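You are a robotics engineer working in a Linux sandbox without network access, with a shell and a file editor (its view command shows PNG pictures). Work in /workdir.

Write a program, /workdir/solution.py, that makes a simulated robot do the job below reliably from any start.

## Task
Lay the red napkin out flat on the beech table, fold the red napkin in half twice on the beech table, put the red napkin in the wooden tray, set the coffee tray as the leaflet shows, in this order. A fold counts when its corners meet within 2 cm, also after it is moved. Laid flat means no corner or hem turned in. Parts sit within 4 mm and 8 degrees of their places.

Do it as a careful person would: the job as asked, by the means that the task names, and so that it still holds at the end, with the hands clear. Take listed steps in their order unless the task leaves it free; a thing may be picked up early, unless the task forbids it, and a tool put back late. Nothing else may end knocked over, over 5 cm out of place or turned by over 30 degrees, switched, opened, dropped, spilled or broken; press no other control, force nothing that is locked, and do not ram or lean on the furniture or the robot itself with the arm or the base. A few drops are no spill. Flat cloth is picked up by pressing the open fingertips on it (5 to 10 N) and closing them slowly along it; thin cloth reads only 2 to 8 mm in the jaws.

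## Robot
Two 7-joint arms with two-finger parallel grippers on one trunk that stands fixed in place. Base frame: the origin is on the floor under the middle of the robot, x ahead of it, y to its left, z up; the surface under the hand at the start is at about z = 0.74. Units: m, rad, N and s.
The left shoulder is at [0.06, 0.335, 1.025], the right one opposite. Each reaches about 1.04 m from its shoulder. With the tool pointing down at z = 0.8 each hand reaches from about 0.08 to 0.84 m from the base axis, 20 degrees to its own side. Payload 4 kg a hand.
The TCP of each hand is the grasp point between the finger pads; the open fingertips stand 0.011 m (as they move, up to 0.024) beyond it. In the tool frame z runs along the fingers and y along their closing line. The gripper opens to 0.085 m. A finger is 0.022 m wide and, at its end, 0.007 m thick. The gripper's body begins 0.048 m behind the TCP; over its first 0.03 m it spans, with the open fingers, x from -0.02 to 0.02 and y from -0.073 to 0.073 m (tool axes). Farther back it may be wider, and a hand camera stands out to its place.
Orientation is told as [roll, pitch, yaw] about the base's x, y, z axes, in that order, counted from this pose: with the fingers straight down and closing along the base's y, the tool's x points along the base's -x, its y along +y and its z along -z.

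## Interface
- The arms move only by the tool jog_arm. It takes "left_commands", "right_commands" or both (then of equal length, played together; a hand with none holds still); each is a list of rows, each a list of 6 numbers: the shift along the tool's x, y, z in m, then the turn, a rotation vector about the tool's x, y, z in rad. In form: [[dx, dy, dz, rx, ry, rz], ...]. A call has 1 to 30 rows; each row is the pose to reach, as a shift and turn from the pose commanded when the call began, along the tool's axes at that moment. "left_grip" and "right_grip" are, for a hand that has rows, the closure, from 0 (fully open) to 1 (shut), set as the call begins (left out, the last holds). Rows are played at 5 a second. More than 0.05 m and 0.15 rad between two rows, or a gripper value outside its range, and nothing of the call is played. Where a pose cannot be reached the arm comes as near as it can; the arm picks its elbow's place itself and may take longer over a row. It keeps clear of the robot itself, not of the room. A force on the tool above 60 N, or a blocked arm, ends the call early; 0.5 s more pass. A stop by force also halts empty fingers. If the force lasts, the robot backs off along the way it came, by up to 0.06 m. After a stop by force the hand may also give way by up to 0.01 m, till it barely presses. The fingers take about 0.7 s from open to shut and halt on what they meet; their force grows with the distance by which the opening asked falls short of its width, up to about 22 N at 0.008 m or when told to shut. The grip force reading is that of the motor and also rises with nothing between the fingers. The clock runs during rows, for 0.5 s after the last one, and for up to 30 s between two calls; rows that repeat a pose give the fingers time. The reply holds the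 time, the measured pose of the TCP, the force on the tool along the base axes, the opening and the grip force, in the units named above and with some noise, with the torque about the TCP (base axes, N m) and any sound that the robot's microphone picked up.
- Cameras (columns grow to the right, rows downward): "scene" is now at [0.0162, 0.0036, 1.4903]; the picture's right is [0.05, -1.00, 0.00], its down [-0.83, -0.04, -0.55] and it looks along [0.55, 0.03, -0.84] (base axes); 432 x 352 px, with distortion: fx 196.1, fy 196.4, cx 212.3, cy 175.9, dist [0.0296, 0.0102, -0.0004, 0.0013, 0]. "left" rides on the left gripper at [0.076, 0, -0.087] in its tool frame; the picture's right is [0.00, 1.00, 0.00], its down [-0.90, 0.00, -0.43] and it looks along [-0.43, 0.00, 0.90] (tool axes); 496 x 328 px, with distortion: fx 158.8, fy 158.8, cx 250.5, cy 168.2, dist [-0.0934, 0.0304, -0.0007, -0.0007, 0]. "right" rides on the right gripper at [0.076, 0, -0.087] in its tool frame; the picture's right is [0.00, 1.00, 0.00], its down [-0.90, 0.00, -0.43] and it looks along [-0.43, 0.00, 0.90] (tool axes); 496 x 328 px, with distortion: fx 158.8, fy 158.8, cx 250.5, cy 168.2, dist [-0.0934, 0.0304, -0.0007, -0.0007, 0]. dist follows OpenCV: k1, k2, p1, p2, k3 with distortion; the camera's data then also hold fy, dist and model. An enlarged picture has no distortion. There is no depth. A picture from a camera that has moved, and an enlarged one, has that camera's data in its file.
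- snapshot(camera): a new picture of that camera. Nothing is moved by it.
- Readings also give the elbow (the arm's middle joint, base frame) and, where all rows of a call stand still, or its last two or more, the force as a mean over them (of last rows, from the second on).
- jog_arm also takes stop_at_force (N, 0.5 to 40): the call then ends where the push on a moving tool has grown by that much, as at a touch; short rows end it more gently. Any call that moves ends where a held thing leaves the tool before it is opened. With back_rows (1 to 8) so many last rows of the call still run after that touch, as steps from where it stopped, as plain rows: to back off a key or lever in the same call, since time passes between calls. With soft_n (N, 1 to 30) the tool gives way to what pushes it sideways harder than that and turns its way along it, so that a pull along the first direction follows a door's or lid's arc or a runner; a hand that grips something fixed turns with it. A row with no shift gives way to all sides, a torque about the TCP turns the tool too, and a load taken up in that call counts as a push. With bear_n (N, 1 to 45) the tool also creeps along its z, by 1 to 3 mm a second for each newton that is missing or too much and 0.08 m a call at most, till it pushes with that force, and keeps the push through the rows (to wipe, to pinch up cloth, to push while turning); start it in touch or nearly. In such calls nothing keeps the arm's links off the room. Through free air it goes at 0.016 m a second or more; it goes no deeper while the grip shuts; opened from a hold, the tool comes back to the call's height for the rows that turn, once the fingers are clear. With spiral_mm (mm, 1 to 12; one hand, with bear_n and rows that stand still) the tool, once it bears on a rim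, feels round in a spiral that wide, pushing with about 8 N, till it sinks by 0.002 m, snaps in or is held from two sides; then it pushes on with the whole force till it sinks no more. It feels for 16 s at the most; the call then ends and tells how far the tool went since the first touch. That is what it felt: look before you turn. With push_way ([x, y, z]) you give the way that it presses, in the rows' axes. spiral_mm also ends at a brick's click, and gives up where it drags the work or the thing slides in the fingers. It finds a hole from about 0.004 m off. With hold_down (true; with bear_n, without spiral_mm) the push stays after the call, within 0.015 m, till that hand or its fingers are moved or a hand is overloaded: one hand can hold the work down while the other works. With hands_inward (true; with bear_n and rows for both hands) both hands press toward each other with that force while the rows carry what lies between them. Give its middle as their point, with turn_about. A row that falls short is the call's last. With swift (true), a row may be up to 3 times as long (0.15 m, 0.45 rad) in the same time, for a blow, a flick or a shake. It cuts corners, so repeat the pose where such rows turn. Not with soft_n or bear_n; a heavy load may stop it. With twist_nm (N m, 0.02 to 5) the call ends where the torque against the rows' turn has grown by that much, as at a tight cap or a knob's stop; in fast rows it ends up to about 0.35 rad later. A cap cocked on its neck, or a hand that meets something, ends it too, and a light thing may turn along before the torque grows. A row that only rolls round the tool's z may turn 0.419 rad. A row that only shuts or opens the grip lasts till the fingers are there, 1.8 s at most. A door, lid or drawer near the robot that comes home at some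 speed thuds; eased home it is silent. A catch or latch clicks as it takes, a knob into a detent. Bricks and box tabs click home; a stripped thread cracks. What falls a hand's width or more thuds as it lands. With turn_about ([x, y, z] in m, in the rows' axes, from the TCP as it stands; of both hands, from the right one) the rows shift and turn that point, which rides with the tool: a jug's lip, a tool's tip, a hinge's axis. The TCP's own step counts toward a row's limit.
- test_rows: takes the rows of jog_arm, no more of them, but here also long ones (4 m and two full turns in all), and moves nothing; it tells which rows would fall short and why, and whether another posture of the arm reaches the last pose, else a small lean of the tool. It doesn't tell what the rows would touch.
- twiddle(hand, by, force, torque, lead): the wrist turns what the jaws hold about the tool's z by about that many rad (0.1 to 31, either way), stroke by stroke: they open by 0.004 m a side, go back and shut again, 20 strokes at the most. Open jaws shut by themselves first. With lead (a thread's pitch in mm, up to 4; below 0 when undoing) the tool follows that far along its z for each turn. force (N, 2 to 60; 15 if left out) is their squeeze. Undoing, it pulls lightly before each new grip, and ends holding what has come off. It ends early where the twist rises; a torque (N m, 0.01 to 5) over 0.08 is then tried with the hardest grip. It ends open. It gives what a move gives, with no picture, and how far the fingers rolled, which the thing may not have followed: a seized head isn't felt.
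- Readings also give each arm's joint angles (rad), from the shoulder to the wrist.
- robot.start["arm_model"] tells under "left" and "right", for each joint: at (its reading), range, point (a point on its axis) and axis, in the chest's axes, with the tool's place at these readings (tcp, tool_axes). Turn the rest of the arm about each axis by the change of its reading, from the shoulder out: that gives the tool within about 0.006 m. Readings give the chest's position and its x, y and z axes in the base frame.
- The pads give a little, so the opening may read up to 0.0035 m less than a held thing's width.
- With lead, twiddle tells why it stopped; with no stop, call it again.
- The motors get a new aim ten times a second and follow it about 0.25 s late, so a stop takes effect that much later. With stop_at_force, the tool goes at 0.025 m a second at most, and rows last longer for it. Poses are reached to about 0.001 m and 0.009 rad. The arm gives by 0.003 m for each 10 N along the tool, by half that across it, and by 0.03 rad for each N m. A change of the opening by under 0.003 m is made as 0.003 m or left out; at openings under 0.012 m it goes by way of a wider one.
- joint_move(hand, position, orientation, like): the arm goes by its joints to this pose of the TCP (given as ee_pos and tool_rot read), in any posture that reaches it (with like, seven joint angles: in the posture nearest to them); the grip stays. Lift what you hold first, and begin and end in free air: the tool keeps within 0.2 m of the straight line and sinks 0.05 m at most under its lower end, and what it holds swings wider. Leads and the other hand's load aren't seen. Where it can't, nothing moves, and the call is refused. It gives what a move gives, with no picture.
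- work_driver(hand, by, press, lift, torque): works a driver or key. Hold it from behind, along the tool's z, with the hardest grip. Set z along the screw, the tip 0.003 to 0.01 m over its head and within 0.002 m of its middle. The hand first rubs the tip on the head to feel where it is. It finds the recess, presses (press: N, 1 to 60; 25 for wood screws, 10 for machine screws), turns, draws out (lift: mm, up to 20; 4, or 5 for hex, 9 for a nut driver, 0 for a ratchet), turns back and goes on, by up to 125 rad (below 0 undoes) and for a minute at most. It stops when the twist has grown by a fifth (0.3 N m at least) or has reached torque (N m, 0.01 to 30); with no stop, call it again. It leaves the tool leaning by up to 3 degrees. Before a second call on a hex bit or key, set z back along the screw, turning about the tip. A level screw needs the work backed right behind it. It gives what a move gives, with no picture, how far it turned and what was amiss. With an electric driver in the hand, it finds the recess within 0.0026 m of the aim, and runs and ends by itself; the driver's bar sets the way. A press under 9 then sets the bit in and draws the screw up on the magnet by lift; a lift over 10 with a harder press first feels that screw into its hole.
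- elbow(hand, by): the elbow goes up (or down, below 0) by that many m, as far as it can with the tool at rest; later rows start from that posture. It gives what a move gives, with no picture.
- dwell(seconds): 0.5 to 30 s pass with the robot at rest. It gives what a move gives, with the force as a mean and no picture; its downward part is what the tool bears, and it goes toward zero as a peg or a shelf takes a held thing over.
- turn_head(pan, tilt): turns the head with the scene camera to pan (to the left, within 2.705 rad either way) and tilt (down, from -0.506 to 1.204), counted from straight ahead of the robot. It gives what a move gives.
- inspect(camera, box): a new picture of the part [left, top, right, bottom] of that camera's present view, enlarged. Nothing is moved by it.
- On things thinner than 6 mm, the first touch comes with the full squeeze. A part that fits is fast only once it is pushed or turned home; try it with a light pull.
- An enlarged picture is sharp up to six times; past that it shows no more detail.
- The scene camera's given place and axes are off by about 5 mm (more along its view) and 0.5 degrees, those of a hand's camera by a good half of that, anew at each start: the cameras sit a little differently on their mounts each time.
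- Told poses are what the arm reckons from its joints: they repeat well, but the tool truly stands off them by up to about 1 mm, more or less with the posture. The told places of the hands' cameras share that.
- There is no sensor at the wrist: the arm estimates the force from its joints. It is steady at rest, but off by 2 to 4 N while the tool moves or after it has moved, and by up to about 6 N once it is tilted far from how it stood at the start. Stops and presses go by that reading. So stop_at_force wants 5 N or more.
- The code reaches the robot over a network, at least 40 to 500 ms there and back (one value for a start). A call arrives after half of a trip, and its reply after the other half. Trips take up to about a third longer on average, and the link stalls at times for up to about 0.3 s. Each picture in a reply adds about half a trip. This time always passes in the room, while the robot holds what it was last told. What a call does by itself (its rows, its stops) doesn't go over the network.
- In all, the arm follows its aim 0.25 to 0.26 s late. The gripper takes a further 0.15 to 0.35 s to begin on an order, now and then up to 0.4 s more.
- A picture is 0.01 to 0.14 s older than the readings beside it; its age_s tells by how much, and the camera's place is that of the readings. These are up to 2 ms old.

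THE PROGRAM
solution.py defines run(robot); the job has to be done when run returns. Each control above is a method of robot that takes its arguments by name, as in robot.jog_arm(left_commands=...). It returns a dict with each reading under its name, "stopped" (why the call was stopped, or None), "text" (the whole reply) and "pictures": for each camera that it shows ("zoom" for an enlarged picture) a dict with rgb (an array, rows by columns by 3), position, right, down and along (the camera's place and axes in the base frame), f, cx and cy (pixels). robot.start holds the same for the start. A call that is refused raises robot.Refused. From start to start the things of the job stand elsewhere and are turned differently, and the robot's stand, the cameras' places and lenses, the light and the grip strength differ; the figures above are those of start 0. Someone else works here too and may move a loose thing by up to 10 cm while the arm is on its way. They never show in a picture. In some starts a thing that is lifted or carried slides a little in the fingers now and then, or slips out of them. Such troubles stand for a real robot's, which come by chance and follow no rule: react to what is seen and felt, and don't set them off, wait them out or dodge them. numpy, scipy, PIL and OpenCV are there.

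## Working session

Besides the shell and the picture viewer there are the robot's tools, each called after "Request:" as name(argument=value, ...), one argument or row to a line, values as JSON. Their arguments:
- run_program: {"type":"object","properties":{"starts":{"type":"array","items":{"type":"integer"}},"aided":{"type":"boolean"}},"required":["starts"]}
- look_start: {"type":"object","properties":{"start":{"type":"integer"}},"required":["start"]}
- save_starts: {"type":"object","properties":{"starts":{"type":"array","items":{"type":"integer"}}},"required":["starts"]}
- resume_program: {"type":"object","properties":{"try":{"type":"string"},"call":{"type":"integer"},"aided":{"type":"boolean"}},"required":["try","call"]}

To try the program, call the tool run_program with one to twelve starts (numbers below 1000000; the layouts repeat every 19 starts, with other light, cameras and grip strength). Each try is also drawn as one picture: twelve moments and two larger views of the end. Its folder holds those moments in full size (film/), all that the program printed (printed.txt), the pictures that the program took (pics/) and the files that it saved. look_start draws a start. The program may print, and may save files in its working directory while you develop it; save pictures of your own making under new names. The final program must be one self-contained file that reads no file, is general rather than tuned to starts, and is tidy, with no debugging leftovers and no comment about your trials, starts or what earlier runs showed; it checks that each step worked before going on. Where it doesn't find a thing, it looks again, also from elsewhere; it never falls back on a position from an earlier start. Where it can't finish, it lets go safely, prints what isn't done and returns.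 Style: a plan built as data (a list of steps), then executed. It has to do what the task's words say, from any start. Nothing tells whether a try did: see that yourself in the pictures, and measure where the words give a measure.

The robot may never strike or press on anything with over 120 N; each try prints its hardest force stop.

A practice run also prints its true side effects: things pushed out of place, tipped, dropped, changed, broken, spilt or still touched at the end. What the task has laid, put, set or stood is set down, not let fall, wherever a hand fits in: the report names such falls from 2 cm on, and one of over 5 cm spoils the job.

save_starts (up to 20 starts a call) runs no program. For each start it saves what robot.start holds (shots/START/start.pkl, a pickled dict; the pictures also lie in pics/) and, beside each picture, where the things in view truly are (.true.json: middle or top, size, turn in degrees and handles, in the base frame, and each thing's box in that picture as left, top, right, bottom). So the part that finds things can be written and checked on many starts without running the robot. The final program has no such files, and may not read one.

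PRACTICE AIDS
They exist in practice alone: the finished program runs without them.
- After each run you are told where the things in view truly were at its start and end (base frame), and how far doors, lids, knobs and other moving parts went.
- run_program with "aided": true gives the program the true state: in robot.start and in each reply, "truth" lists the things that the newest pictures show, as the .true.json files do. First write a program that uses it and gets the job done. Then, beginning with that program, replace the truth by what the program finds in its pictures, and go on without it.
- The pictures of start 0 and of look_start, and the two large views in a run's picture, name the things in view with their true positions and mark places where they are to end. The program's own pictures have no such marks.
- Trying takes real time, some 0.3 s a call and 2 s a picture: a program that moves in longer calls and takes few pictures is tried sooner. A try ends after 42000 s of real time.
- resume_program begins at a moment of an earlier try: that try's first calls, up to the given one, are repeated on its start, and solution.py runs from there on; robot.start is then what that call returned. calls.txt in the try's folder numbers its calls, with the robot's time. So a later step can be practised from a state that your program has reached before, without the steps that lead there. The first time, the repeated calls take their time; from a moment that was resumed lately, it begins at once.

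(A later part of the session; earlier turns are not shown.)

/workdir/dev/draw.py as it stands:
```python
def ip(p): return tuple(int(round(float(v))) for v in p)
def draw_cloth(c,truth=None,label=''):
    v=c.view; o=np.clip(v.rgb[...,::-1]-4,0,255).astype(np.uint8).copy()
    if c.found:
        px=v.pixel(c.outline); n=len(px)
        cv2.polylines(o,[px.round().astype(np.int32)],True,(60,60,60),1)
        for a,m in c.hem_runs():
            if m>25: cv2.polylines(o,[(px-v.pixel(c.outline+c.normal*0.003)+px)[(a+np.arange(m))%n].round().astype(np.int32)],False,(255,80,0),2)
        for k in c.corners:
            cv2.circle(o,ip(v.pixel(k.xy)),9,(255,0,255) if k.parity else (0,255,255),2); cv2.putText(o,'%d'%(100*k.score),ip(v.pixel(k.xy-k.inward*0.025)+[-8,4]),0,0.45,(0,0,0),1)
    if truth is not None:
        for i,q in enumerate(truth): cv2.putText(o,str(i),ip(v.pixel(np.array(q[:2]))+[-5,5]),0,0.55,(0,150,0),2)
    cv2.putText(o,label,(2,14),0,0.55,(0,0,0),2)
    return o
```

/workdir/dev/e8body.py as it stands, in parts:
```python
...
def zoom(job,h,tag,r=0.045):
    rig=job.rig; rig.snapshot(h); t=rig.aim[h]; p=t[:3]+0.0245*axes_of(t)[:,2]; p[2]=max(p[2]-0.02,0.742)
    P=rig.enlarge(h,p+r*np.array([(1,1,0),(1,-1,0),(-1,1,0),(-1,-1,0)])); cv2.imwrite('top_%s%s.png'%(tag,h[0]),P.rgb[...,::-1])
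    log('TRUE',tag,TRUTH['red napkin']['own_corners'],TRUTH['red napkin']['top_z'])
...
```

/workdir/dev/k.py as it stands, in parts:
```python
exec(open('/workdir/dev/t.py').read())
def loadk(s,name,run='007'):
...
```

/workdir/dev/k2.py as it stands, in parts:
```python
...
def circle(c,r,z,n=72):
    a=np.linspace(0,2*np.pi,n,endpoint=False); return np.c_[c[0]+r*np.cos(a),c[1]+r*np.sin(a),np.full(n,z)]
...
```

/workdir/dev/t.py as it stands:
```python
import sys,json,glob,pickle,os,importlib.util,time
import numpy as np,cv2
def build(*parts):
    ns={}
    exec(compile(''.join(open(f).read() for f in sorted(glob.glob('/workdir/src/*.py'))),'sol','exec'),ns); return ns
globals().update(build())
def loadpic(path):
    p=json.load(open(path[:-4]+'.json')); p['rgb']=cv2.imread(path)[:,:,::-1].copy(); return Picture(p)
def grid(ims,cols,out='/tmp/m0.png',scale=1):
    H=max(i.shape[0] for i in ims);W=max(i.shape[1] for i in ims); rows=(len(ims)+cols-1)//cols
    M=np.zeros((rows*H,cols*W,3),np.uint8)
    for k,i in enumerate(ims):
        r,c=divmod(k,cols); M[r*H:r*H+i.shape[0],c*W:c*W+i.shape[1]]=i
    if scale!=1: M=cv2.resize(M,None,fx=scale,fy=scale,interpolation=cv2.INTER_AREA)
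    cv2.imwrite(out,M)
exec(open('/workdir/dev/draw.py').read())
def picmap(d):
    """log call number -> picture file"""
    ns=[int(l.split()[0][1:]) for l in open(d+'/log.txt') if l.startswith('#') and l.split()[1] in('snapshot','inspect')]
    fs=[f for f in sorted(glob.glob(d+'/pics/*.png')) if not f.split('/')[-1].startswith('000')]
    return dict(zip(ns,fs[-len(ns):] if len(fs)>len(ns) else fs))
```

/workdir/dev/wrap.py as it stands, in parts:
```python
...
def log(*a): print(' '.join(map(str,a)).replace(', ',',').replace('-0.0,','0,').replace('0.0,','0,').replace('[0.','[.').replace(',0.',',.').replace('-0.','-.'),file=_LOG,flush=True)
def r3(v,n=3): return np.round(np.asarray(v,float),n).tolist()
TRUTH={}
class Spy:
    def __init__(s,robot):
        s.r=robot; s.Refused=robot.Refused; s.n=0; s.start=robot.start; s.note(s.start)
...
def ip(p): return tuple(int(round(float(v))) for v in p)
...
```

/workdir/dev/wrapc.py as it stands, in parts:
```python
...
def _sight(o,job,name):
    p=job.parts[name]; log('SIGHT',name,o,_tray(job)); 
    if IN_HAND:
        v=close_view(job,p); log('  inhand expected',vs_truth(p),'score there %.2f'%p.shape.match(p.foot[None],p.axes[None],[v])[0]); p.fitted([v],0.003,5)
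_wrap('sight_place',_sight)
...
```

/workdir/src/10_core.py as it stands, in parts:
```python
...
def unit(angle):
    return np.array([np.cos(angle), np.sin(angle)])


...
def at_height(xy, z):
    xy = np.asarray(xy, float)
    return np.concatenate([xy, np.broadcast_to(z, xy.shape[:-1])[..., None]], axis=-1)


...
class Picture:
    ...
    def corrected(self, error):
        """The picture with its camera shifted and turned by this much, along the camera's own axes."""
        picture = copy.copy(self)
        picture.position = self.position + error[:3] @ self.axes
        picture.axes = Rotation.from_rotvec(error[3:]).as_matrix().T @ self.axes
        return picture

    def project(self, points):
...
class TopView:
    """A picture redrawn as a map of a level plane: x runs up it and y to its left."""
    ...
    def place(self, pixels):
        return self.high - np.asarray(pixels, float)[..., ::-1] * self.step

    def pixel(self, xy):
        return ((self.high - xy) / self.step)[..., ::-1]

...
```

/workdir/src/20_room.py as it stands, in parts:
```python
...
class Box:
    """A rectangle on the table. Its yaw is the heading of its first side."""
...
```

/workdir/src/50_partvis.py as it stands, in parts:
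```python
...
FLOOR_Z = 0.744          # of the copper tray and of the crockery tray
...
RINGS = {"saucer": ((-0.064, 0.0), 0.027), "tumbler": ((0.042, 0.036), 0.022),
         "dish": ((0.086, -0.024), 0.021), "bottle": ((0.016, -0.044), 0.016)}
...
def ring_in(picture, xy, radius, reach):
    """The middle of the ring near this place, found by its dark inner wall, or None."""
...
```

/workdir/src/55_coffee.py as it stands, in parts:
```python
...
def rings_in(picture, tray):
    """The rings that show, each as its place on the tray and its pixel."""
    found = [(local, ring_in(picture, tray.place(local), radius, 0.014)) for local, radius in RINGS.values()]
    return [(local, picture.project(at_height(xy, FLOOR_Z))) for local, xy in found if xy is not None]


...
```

```bash
cd /workdir; cat > /tmp/a.py <<'EOF'
exec(open('/workdir/dev/t.py').read())
import re
TR={95:(0.305,-0.269,-94),97:(0.302,-0.441,-90),98:(0.359,-0.357,-88),99:(0.308,-0.382,-89),100:(0.32,-0.45,-90),102:(0.302,-0.292,-92),103:(0.292,-0.434,-90),104:(0.307,-0.33,-87),105:(0.301,-0.406,-90),106:(0.302,-0.274,-89),109:(0.303,-0.367,-84),111:(0.342,-0.355,-91)}
for s,t in TR.items():
    d=f'/workdir/runs/015_start{s}'; fs=sorted(glob.glob(d+'/pics/*zoom.png'))[:3]; tray=Box(t[:2],np.radians(t[2]),(.25,.15))
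    sightings=[(P,*r) for P in map(loadpic,fs) for r in rings_in(P,tray)]
    def misfit(guess):
        box = Box(guess[:2], guess[2], tray.size)
        off = [picture.corrected(guess[3:]).project(at_height(box.place(local), FLOOR_Z)) - pixel for picture, local, pixel in sightings]
        return np.concatenate([np.ravel(off) / 0.4, guess[3:6] / 0.003, guess[6:] / 0.005])
    fit = least_squares(misfit, [*tray.centre, tray.yaw, *np.zeros(6)], x_scale=0.001)
    print(s,len(sightings),round(fit.fun[:-6].std(),2),np.round(1000*fit.x[3:],1),np.round(1000*(fit.x[:2]-tray.centre),1))
    if s==111: print(np.round(fit.fun[:-6].reshape(3,-1)*0.4,1))
    Q=np.array([eval(q.replace(',.',',0.').replace('[.','[0.').replace('-.','-0.')) for q in re.findall(r'R \[.*? q(\[[^]]*\])',open(d+'/log.txt').read())])
    print('     qmin',Q.min(0),'qmax',Q.max(0))
EOF
python3 /tmp/a.py
```

```text
95 12 0.68 [ 1.9 -2.3 -0.1  0.8  3.2 -5.8] [-1.1  0.6]
     qmin [-1.2 -0.1 -1.8  0.7 -0.3  0.3 -0.1] qmax [0.4 1.3 0.4 2.5 0.9 2.  2.3]
97 12 0.38 [ 1.4 -3.5 -1.8  3.4  1.1 -0.2] [-0.1 -1.4]
     qmin [-3.1 -1.1 -2.4  0.6 -1.2  0.4 -2.1] qmax [-0.5  1.3 -0.6  2.4  1.4  1.9  3.1]
98 12 0.46 [-1.7 -0.8  1.6 -1.4 -2.9  1.2] [-0.   1.7]
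     qmin [-1.5  0.1 -1.9  0.7  0.   0.5  0. ] qmax [-0.2  1.3 -0.1  2.4  1.3  1.8  2.2]
99 12 0.32 [ 2.7  0.6  0.7 -0.3  2.3 -0.6] [0.6 1. ]
     qmin [-1.6 -0.1 -2.   0.8 -0.1  0.4 -1.5] qmax [-0.3  1.4 -0.4  2.4  1.4  1.8  2.6]
100 12 0.57 [-0.3  0.4  3.5 -2.1 -1.9  1.7] [ 0.5 -0.6]
     qmin [-1.7  0.  -2.   1.   0.   0.4 -1.7] qmax [-0.6  1.4 -0.1  2.4  1.4  1.8  2.6]
102 12 0.59 [ 1.4  2.1  5.4 -1.   1.2 -2.8] [ 1.2 -0.2]
     qmin [-1.5 -0.3 -2.   1.2 -0.3  0.4 -0.2] qmax [ 0.4  1.2 -0.4  2.5  1.3  1.8  2.2]
103 12 0.53 [ 0.5 -1.  -0.7  0.1  0.7  0.3] [-0.2 -0.5]
     qmin [-1.8 -0.3 -1.6  0.9 -0.3  0.8 -0.5] qmax [-0.3  1.2 -0.1  2.4  0.8  1.7  2.4]
104 12 0.45 [ 0.8  0.2  3.7  0.8  0.5 -1.1] [1.4 0. ]
     qmin [-1.6 -0.2 -1.9  0.6 -0.2  0.4 -0.1] qmax [-0.2  1.3 -0.7  2.4  1.3  1.9  2.1]
105 12 0.41 [ 2.   3.3  1.8 -3.1  1.5  0.7] [-0.2 -0.9]
     qmin [-3.1 -1.1 -2.   0.6 -1.   0.4 -1.6] qmax [-0.4  1.3 -0.5  2.4  1.4  1.9  2.4]
106 12 0.27 [ 1.5  0.7 -1.8 -0.6  1.1  0.3] [0.2 0.9]
     qmin [-1.8 -0.1 -1.9  0.8 -0.3  0.3 -1.9] qmax [ 0.2  1.3 -0.2  2.5  1.3  1.8  2. ]
109 12 0.38 [-1.   2.8  1.3 -0.2 -2.  -0.9] [-0.3 -0.1]
     qmin [-1.7 -0.1 -1.9  1.  -0.1  0.4  0.2] qmax [ 0.1  1.3 -0.5  2.4  1.2  1.9  2.4]
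111 12 2.25 [-0.7  0.9  9.7 -4.3 -2.4 -2.5] [ 0.1 -1.2]
[[ 0.9 -1.6  0.   0.5 -0.2 -0.1  0.2  0. ]
 [ 0.7  1.4 -1.2 -0.7  0.4  0.   0.3 -0. ]
 [-1.5  2.3  1.2 -0.3 -0.3 -0.6 -0.3 -1.2]]
     qmin [-1.3  0.  -1.6  1.5  0.   0.9  0.1] qmax [-0.5  0.8 -0.5  2.3  0.9  1.5  2.1]
```

```bash
cd /workdir; cat > /tmp/a.py <<'EOF'
exec(open('/workdir/dev/t.py').read())
TR={111:(0.342,-0.355,-91),106:(0.302,-0.274,-89)}
ims=[]
for s,t in TR.items():
    d=f'/workdir/runs/015_start{s}'; fs=sorted(glob.glob(d+'/pics/*zoom.png'))[:3]; tray=Box(t[:2],np.radians(t[2]),(.25,.15))
    for P in map(loadpic,fs):
        for k in ('saucer','dish'):
            c,r=RINGS[k]; xy=ring_in(P,tray.place(c),r,0.014); v=TopView(P,xy-0.035,xy+0.035,0.0002,FLOOR_Z); im=np.clip(v.rgb[...,::-1]-4,0,255).astype(np.uint8).copy()
            for a in np.linspace(0,6.28,24): cv2.circle(im,ip(v.pixel(xy+r*unit(a))),1,(255,0,0),-1)
            cv2.line(im,ip(v.pixel(xy)),ip(v.pixel(xy+0.1*(P.position[:2]-xy))),(0,160,0),2); ims.append(im)
grid(ims,4)
EOF
python3 /tmp/a.py
```

```text
(no output)
```

View /tmp/m0.png

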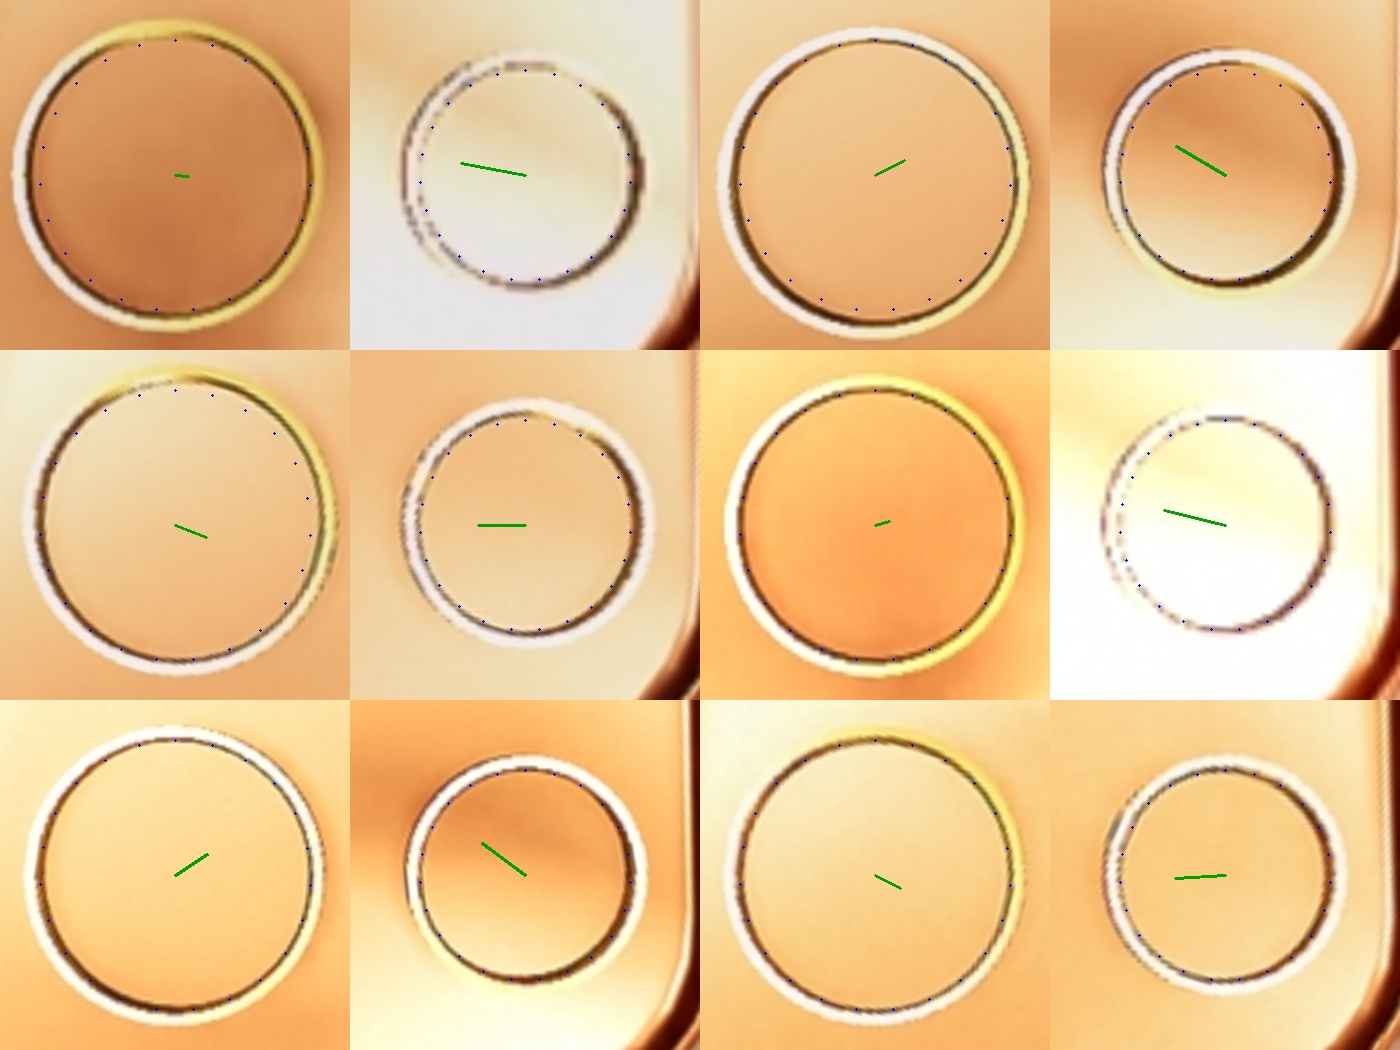

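```bash
cd /workdir; for s in 95 97 98 99 100 102 103 104 105 106 109; do echo "$s $(sed -n '/===== saucer/,/===== cup/p' runs/015_start$s/log.txt | grep "GRIP\|PICK\|inhand\|fit 1 5\|CLOSE" | sed 's/saucer//g; s/inhand expected//; s/sc0.00 tilt0//; s/pitch 0.0 twist//' | tail -n +2 | tr '\n' '|' | tr -s ' ' | cut -c1-260)"; done; echo; for k in cup tumbler dish lid bottle; do echo $k pick-look $(grep -h -A2 "fit 1 2 $k" runs/015*/log.txt | grep -B1 "stop_at_force': 8" | grep -o "sc0\.[0-9]*" | cut -c3- | sort | tr '\n' ' '); echo " gap" $(grep -h "PICK $k" runs/015*/log.txt | awk '{print $3=="True"?$4:"F"}' | sort | tr '\n' ' '); echo " close" $(grep -h "CLOSE $k" runs/015*/log.txt | grep -o "sc0\.[0-9]*\|None$" | cut -c3- | sort | awk 'NR<=6' | tr '\n' ' '); echo " inhand" $(grep -h "inhand expected $k" runs/015*/log.txt | sed 's/.*err\(\[[^]]*\]\) turn\([^ ]*\) Ttilt\([0-9]*\).*/\1t\3/' | head -12| tr '\n' ' '); done; grep -c GRIP runs/015*/log.txt | tr '\n' ' '; grep -h "heard\|left the tool" runs/015*/log.txt | cut -c1-100 | sort | uniq -c
```

```text
95 GRIP yaw 52 0.0|PICK True 0.0028| err[-.5,1.1,5.0] turn-1 Ttilt8 score there 0.30| fit 1 5 sc0.66 tilt7 err[-1.6,-.3,9.1] turn-1 Ttilt8|CLOSE sc0.87 tilt0 err[-.1,.5,1.0] turn-1 Ttilt2 goal off [-.2,0,.0]|
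97 GRIP yaw 300 0.0|PICK True 0.0037| err[-.3,-.3,3.0] turn-1 Ttilt7 score there 0.39| fit 1 5 sc0.69 tilt8 err[.8,.1,7.2] turn-1 Ttilt7|CLOSE sc0.87 tilt0 err[.4,-.1,.0] turn-4 Ttilt0 goal off [.7,.2,.0]|
98 GRIP yaw 285 0.0|PICK False 0.0139|CLOSE sc0.90 tilt0 err[0,1.7,.0] turn+0 Ttilt0 goal off [232.7,16.1,.0]|GRIP yaw 285 0.0|PICK False 0.0145|CLOSE sc0.90 tilt0 err[.3,1.7,.0] turn+0 Ttilt0 goal off [233.0,16.1,.0]|GRIP yaw 285 0.0|PICK False 0.0136|CLOSE sc0.
99 GRIP yaw 292 0.0|PICK True 0.0029| err[0,1.1,1.0] turn-1 Ttilt7 score there 0.38| fit 1 5 sc0.68 tilt7 err[-1.7,3.2,6.1] turn-1 Ttilt7|CLOSE sc0.87 tilt0 err[.7,.8,.0] turn-0 Ttilt0 goal off [.3,.8,.0]|
100 GRIP yaw 262 0.0|PICK True 0.0036| err[-.1,-.4,3.0] turn+1 Ttilt6 score there 0.34| fit 1 5 sc0.50 tilt6 err[1.9,.8,2.8] turn+1 Ttilt6|CLOSE sc0.87 tilt0 err[1.5,0,.0] turn+0 Ttilt0 goal off [1.0,.5,.0]|
102 GRIP yaw 90 0.0|PICK True 0.0035| err[.7,-.4,.0] turn-0 Ttilt7 score there 0.24| fit 1 5 sc0.42 tilt4 err[5.8,4.2,1.3] turn-0 Ttilt7|CLOSE sc0.87 tilt0 err[1.2,-.5,1.0] turn-0 Ttilt1 goal off [.5,-.3,.0]|
103 GRIP yaw 285 0.0|PICK True 0.0012| err[0,-.4,2.0] turn+1 Ttilt7 score there 0.41| fit 1 5 sc0.66 tilt6 err[-.9,1.1,6.3] turn+1 Ttilt7|CLOSE sc0.88 tilt0 err[.2,-.3,.0] turn+6 Ttilt0 goal off [0,1.2,.0]|
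104 GRIP yaw 307 0.0|PICK True 0.0032| err[1.1,0,4.0] turn+1 Ttilt7 score there 0.38| fit 1 5 sc0.71 tilt7 err[.8,1.0,9.1] turn+1 Ttilt7|CLOSE sc0.88 tilt0 err[.5,.7,.0] turn+1 Ttilt0 goal off [-.2,1.8,.0]|
105 GRIP yaw 300 0.0|PICK True 0.0036| err[-.5,-1.0,3.0] turn-1 Ttilt7 score there 0.37| fit 1 5 sc0.48 tilt6 err[-.8,2.2,3.3] turn-0 Ttilt7|CLOSE sc0.88 tilt0 err[.1,-.2,.0] turn-1 Ttilt0 goal off [-.2,1.7,.0]|
106 GRIP yaw 300 -.131|PICK True 0.0036| err[.6,-.1,3.0] turn+2 Ttilt8 score there 0.40| fit 1 5 sc0.49 tilt9 err[4.5,1.4,4.0] turn+2 Ttilt8|CLOSE sc0.88 tilt0 err[.7,1.2,1.0] turn+1 Ttilt1 goal off [-.2,1.3,.0]|
109 GRIP yaw 52 0.0|PICK True 0.0032| err[0,.6,3.0] turn-1 Ttilt7 score there 0.31| fit 1 5 sc0.44 tilt1 err[4.8,1.0,2.5] turn-1 Ttilt7|CLOSE sc0.88 tilt0 err[-.7,.1,.0] turn-0 Ttilt0 goal off [0,-.5,.0]|

cup pick-look 0.80 0.82 0.83 0.89 0.89 0.90 0.91 0.91 0.93 0.95 0.95
 gap 0.0555 0.0556 0.0556 0.0556 0.0556 0.0556 0.0556 0.0557 0.0558 0.0559 0.0561
 close 0.75 0.79 0.79 0.81 0.81 0.82
 inhand [-1.2,.6,4.0]t2 [.2,-.6,.0]t0 [.7,-1.0,1.0]t0 [.4,.6,1.0]t0 [-.7,.8,.0]t0 [.7,-.7,.0]t0 [1.5,1.0,1.0]t0 [-1.5,1.1,.0]t0 [1.7,-1.2,1.0]t0 [.1,1.9,1.0]t2 [.6,.9,.0]t1
tumbler pick-look 0.58 0.60 0.60 0.60 0.61 0.61 0.61 0.62 0.63 0.64 0.67
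 gap 0.0467 0.0467 0.0467 0.0468 0.0468 0.0468 0.0469 0.0469 0.0469 0.0469 0.0472
 close 0.44 0.46 0.48 0.49 0.49 0.50
 inhand [1.0,-2.0,1.0]t0 [0,-.3,.0]t0 [1.5,-.5,.0]t0 [1.3,-1.0,.0]t0 [.1,.8,.0]t0 [1.2,.6,1.0]t0 [-1.8,1.7,-4.0]t1 [-.8,-1.7,22.0]t3 [1.2,-1.7,-4.0]t2 [.5,0,.0]t1 [.4,.7,-1.0]t0
dish pick-look 0.60 0.77 0.83 0.84 0.84 0.89 0.89 0.90 0.90 0.90 0.93 0.95
 gap 0.0521 0.0524 0.0525 0.053 0.0535 0.0536 0.0536 0.0536 0.0536 0.0536 0.054 0.0549
 close 0.74 0.75 0.75 0.76 0.78 0.78
 inhand [.6,-.1,1.0]t0 [.5,-.7,.0]t0 [.6,-.5,.0]t0 [.4,-.1,.0]t0 [.3,-.7,1.0]t0 [.2,.2,.0]t0 [.5,0,.0]t0 [-.2,1.1,.0]t0 [.3,.1,3.0]t8 [0,-.5,-1.0]t0 [.3,.6,.0]t0 [-.2,0,.0]t0
lid pick-look 0.68 0.68 0.71 0.73 0.73 0.74 0.76 0.79 0.82 0.82
 gap 0.0127 0.0127 0.0127 0.0127 0.0128 0.0128 0.0128 0.0129 0.0129 0.0129
 close 0.77 0.80 0.83 0.83 0.83 0.83
 inhand [.7,-.7,1.0]t0 [-.4,-.8,.0]t0 [1.0,-.4,.0]t0 [.8,-.3,.0]t0 [.2,.1,1.0]t0 [.6,.2,.0]t0 [-1.2,-.1,1.0]t1 [1.0,-1.4,5.0]t1 [.3,.6,1.0]t0 [-.3,.2,.0]t0
bottle pick-look 0.57 0.57 0.57 0.60 0.60 0.63 0.64 0.64 0.65 0.66 0.68 0.68 0.68 0.69 0.69 0.69 0.71 0.71 0.73 0.73 0.74 0.77 0.78 0.80 0.81 0.81 0.82 0.83 0.83 0.86
 gap 0.0295 0.0295 0.0296 0.0296 0.0296 0.0296 0.0297 0.0297 0.0299 0.0299 0.0299 0.03 0.03 0.03 0.03 0.03 0.03 0.03 0.03 0.0301 0.0301 0.0301 0.0301 0.0301 F F F F F F
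 close 0.69 0.70 0.71 0.72 0.72 0.72
 inhand [.7,-1.4,1.0]t0 [1.8,-1.1,1.0]t0 [.1,.2,.0]t0 [1.2,-.1,1.0]t0 [-.5,.3,.0]t0 [1.1,1.1,1.0]t0 [-.1,.3,.0]t1 [-1.9,.9,1.0]t1 [-.5,.5,.0]t1 [-.5,-.9,.0]t0 [.5,-.1,.0]t0 [-.6,.1,.0]t0
runs/015_start100/log.txt:9 runs/015_start102/log.txt:6 runs/015_start103/log.txt:1 runs/015_start104/log.txt:6 runs/015_start105/log.txt:11 runs/015_start106/log.txt:10 runs/015_start109/log.txt:7 runs/015_start111/log.txt:0 runs/015_start95/log.txt:7 runs/015_start97/log.txt:11 runs/015_start98/log.txt:10 runs/015_start99/log.txt:11       2      ['heard: thud']
```

```bash
cd /workdir; grep -n "inhand expected \(tumbler.*\(22.0\|-4.0\)\|dish.*Ttilt8\|lid.*5.0\]\|cup.*4.0\]\)" runs/015*/log.txt | cut -c1-120; f() { grep -v "snapshot\|inspect\|^ *\[\"stopped" runs/015_start$1/log.txt | sed 's/ q\[[^]]*\]//g; s/stopped in row.*tool got/STOP/' | cut -c1-150 | sed -n "/===== $2/,/===== /p" | sed -n "$3"; }; echo; f 98 saucer 8,16p; echo ...; s=$(grep -l "inhand expected tumbler.*22.0" runs/015*/log.txt | grep -o "start[0-9]*" | cut -c6-); f $s tumbler 7,75p | grep -v "fit 2\|swift"
```

```text
runs/015_start100/log.txt:110:  inhand expected cup sc0.00 tilt0 err[-1.2,.6,4.0] turn+6 Ttilt2 score there 0.21
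runs/015_start95/log.txt:150:  inhand expected tumbler sc0.00 tilt0 err[-1.8,1.7,-4.0] turn+0 Ttilt1 score there 0.22
runs/015_start95/log.txt:219:  inhand expected dish sc0.00 tilt0 err[.3,.1,3.0] turn+2 Ttilt8 score there 0.52
runs/015_start97/log.txt:148:  inhand expected tumbler sc0.00 tilt0 err[-.8,-1.7,22.0] turn-1 Ttilt3 score there 0.15
runs/015_start97/log.txt:176:  inhand expected tumbler sc0.00 tilt0 err[1.2,-1.7,-4.0] turn+0 Ttilt2 score there 0.35
runs/015_start97/log.txt:256:  inhand expected lid sc0.00 tilt0 err[1.0,-1.4,5.0] turn-3 Ttilt1 score there 0.08

CLOSE saucer saucer sc0.90 tilt0 err[0,1.2,.0] turn+0 Ttilt0 goal off [232.7,15.6,.0]
GRIP saucer yaw 285 pitch 0.0 twist 0.0
#21 jog_ 7 {'swift': True,'right_grip': 0.84} t 29.1  R [.622,-.338,.9] [-.68,0,-2.67] F[-3.0,-1.0,-1.0] gap 0.0139
#22 jog_ 5 {} t 30.9  R [.622,-.338,.797] [-.67,0,-2.67] F[-3.0,0,5.0] gap 0.0136
  fit 1 2 saucer sc0.70 tilt0 err[.8,1.5,.0] turn+0 Ttilt0
#24 jog_ 6 {'stop_at_force': 8} t 32.7 STOP R [.621,-.334,.794] [-.66,0,-2.67] F[-3.0,-2.0,2.0] gap 0.0139
#25 jog_ 1 {} t 33.7  R [.622,-.338,.795] [-.69,0,-2.67] F[-1.0,0,-.0] gap 0.0139
PICK saucer False 0.0139
#26 jog_ 5 {'swift': True,'right_grip': 0.0} t 36.0  R [.547,-.302,.911] [0,0,-2.62] F[-3.0,-3.0,-2.0] gap 0.0853
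...
CLOSE tumbler tumbler sc0.52 tilt0 err[-.5,-1.0,.0] turn+0 Ttilt0 goal off [103.1,164.8,.0]
GRIP tumbler yaw 36 pitch 0.0 twist 0.0
#70 jog_ 3 {} t 80.6  R [.44,-.32,.852] [0,0,-.74] F[0,1.0,2.0] gap 0.0639
  fit 1 2 tumbler sc0.60 tilt0 err[.7,-.3,.0] turn+0 Ttilt0
#72 jog_ 10 {'stop_at_force': 8} t 83.2  R [.441,-.32,.81] [0,0,-.74] F[1.0,1.0,2.0] gap 0.0639
#73 jog_ 3 {'right_grip': 0.58} t 85.0  R [.441,-.32,.81] [0,0,-.74] F[2.0,1.0,2.0] gap 0.0469
PICK tumbler True 0.0469
#74 jog_ 4 {} t 86.4  R [.441,-.32,.861] [0,0,-.74] F[1.0,2.0,-.0] gap 0.0473
#75 jog_ 9 {} t 88.8  R [.369,-.53,.86] [0,0,-.95] F[2.0,0,.0] gap 0.0473
  ring 0.022 [.7,.7]
SIGHT tumbler True ([-.1,-1.4],np.float64(-.7))
  inhand expected tumbler sc0.00 tilt0 err[-.8,-1.7,22.0] turn-1 Ttilt3 score there 0.15
  fit 1 5 tumbler sc0.38 tilt8 err[9.9,-5.3,21.6] turn-1 Ttilt3
#78 jog_ 6 {} t 90.8  R [.338,-.485,.833] [0,0,-.95] F[1.0,1.0,3.0] gap 0.0473
#79 jog_ 4 {'stop_at_force': 6} t 91.8 STOP R [.337,-.485,.833] [0,0,-.95] F[0,1.0,3.0] gap 0.0473
#80 jog_ 2 {'right_grip': 0.25} t 93.2  R [.337,-.485,.833] [0,0,-.95] F[1.0,1.0,2.0] gap 0.0636
#81 jog_ 4 {} t 94.5  R [.337,-.485,.876] [0,0,-.95] F[0,0,1.0] gap 0.0636
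CLOSE tumbler tumbler sc0.52 tilt0 err[-.8,-3.4,1.0] turn+1 Ttilt4 goal off [-.2,-2.6,.0]
GRIP tumbler yaw 36 pitch 0.0 twist 0.0
#87 jog_ 3 {} t 99.6  R [.337,-.488,.852] [0,0,-.95] F[1.0,0,1.0] gap 0.0643
  fit 1 2 tumbler sc0.58 tilt0 err[-1.3,-.4,1.0] turn+1 Ttilt4
#89 jog_ 10 {'stop_at_force': 8} t 102.3  R [.337,-.487,.81] [0,0,-.95] F[0,3.0,2.0] gap 0.0643
#90 jog_ 3 {'right_grip': 0.58} t 103.9  R [.338,-.487,.81] [0,0,-.95] F[0,2.0,2.0] gap 0.0469
PICK tumbler True 0.0469
#91 jog_ 2 {} t 104.9  R [.337,-.488,.841] [0,0,-.95] F[0,0,-.0] gap 0.0469
#92 jog_ 3 {} t 106.0  R [.369,-.53,.84] [0,0,-.95] F[1.0,2.0,.0] gap 0.0469
  ring 0.022 [.7,.6]
SIGHT tumbler True ([-.1,-1.4],np.float64(-.7))
  inhand expected tumbler sc0.00 tilt0 err[1.2,-1.7,-4.0] turn+0 Ttilt2 score there 0.35
  fit 1 5 tumbler sc0.48 tilt3 err[4.9,-1.8,-1.9] turn+0 Ttilt2
#95 jog_ 5 {} t 107.8  R [.338,-.485,.832] [0,0,-.95] F[0,1.0,.0] gap 0.0469
#96 jog_ 4 {'stop_at_force': 6} t 109.2  R [.338,-.485,.816] [0,0,-.95] F[1.0,1.0,1.0] gap 0.0469
#97 jog_ 5 {'stop_at_force': 6} t 110.8  R [.338,-.485,.809] [0,0,-.96] F[2.0,1.0,.0] gap 0.0469
#98 jog_ 2 {'right_grip': 0.25} t 112.3  R [.338,-.485,.809] [0,0,-.96] F[2.0,1.0,1.0] gap 0.0639
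#99 jog_ 4 {} t 113.7  R [.338,-.485,.852] [0,0,-.96] F[1.0,1.0,.0] gap 0.0639
CLOSE tumbler tumbler sc0.54 tilt0 err[-.6,-.8,.0] turn+0 Ttilt0 goal off [0,1.0,.0]
===== dish
```

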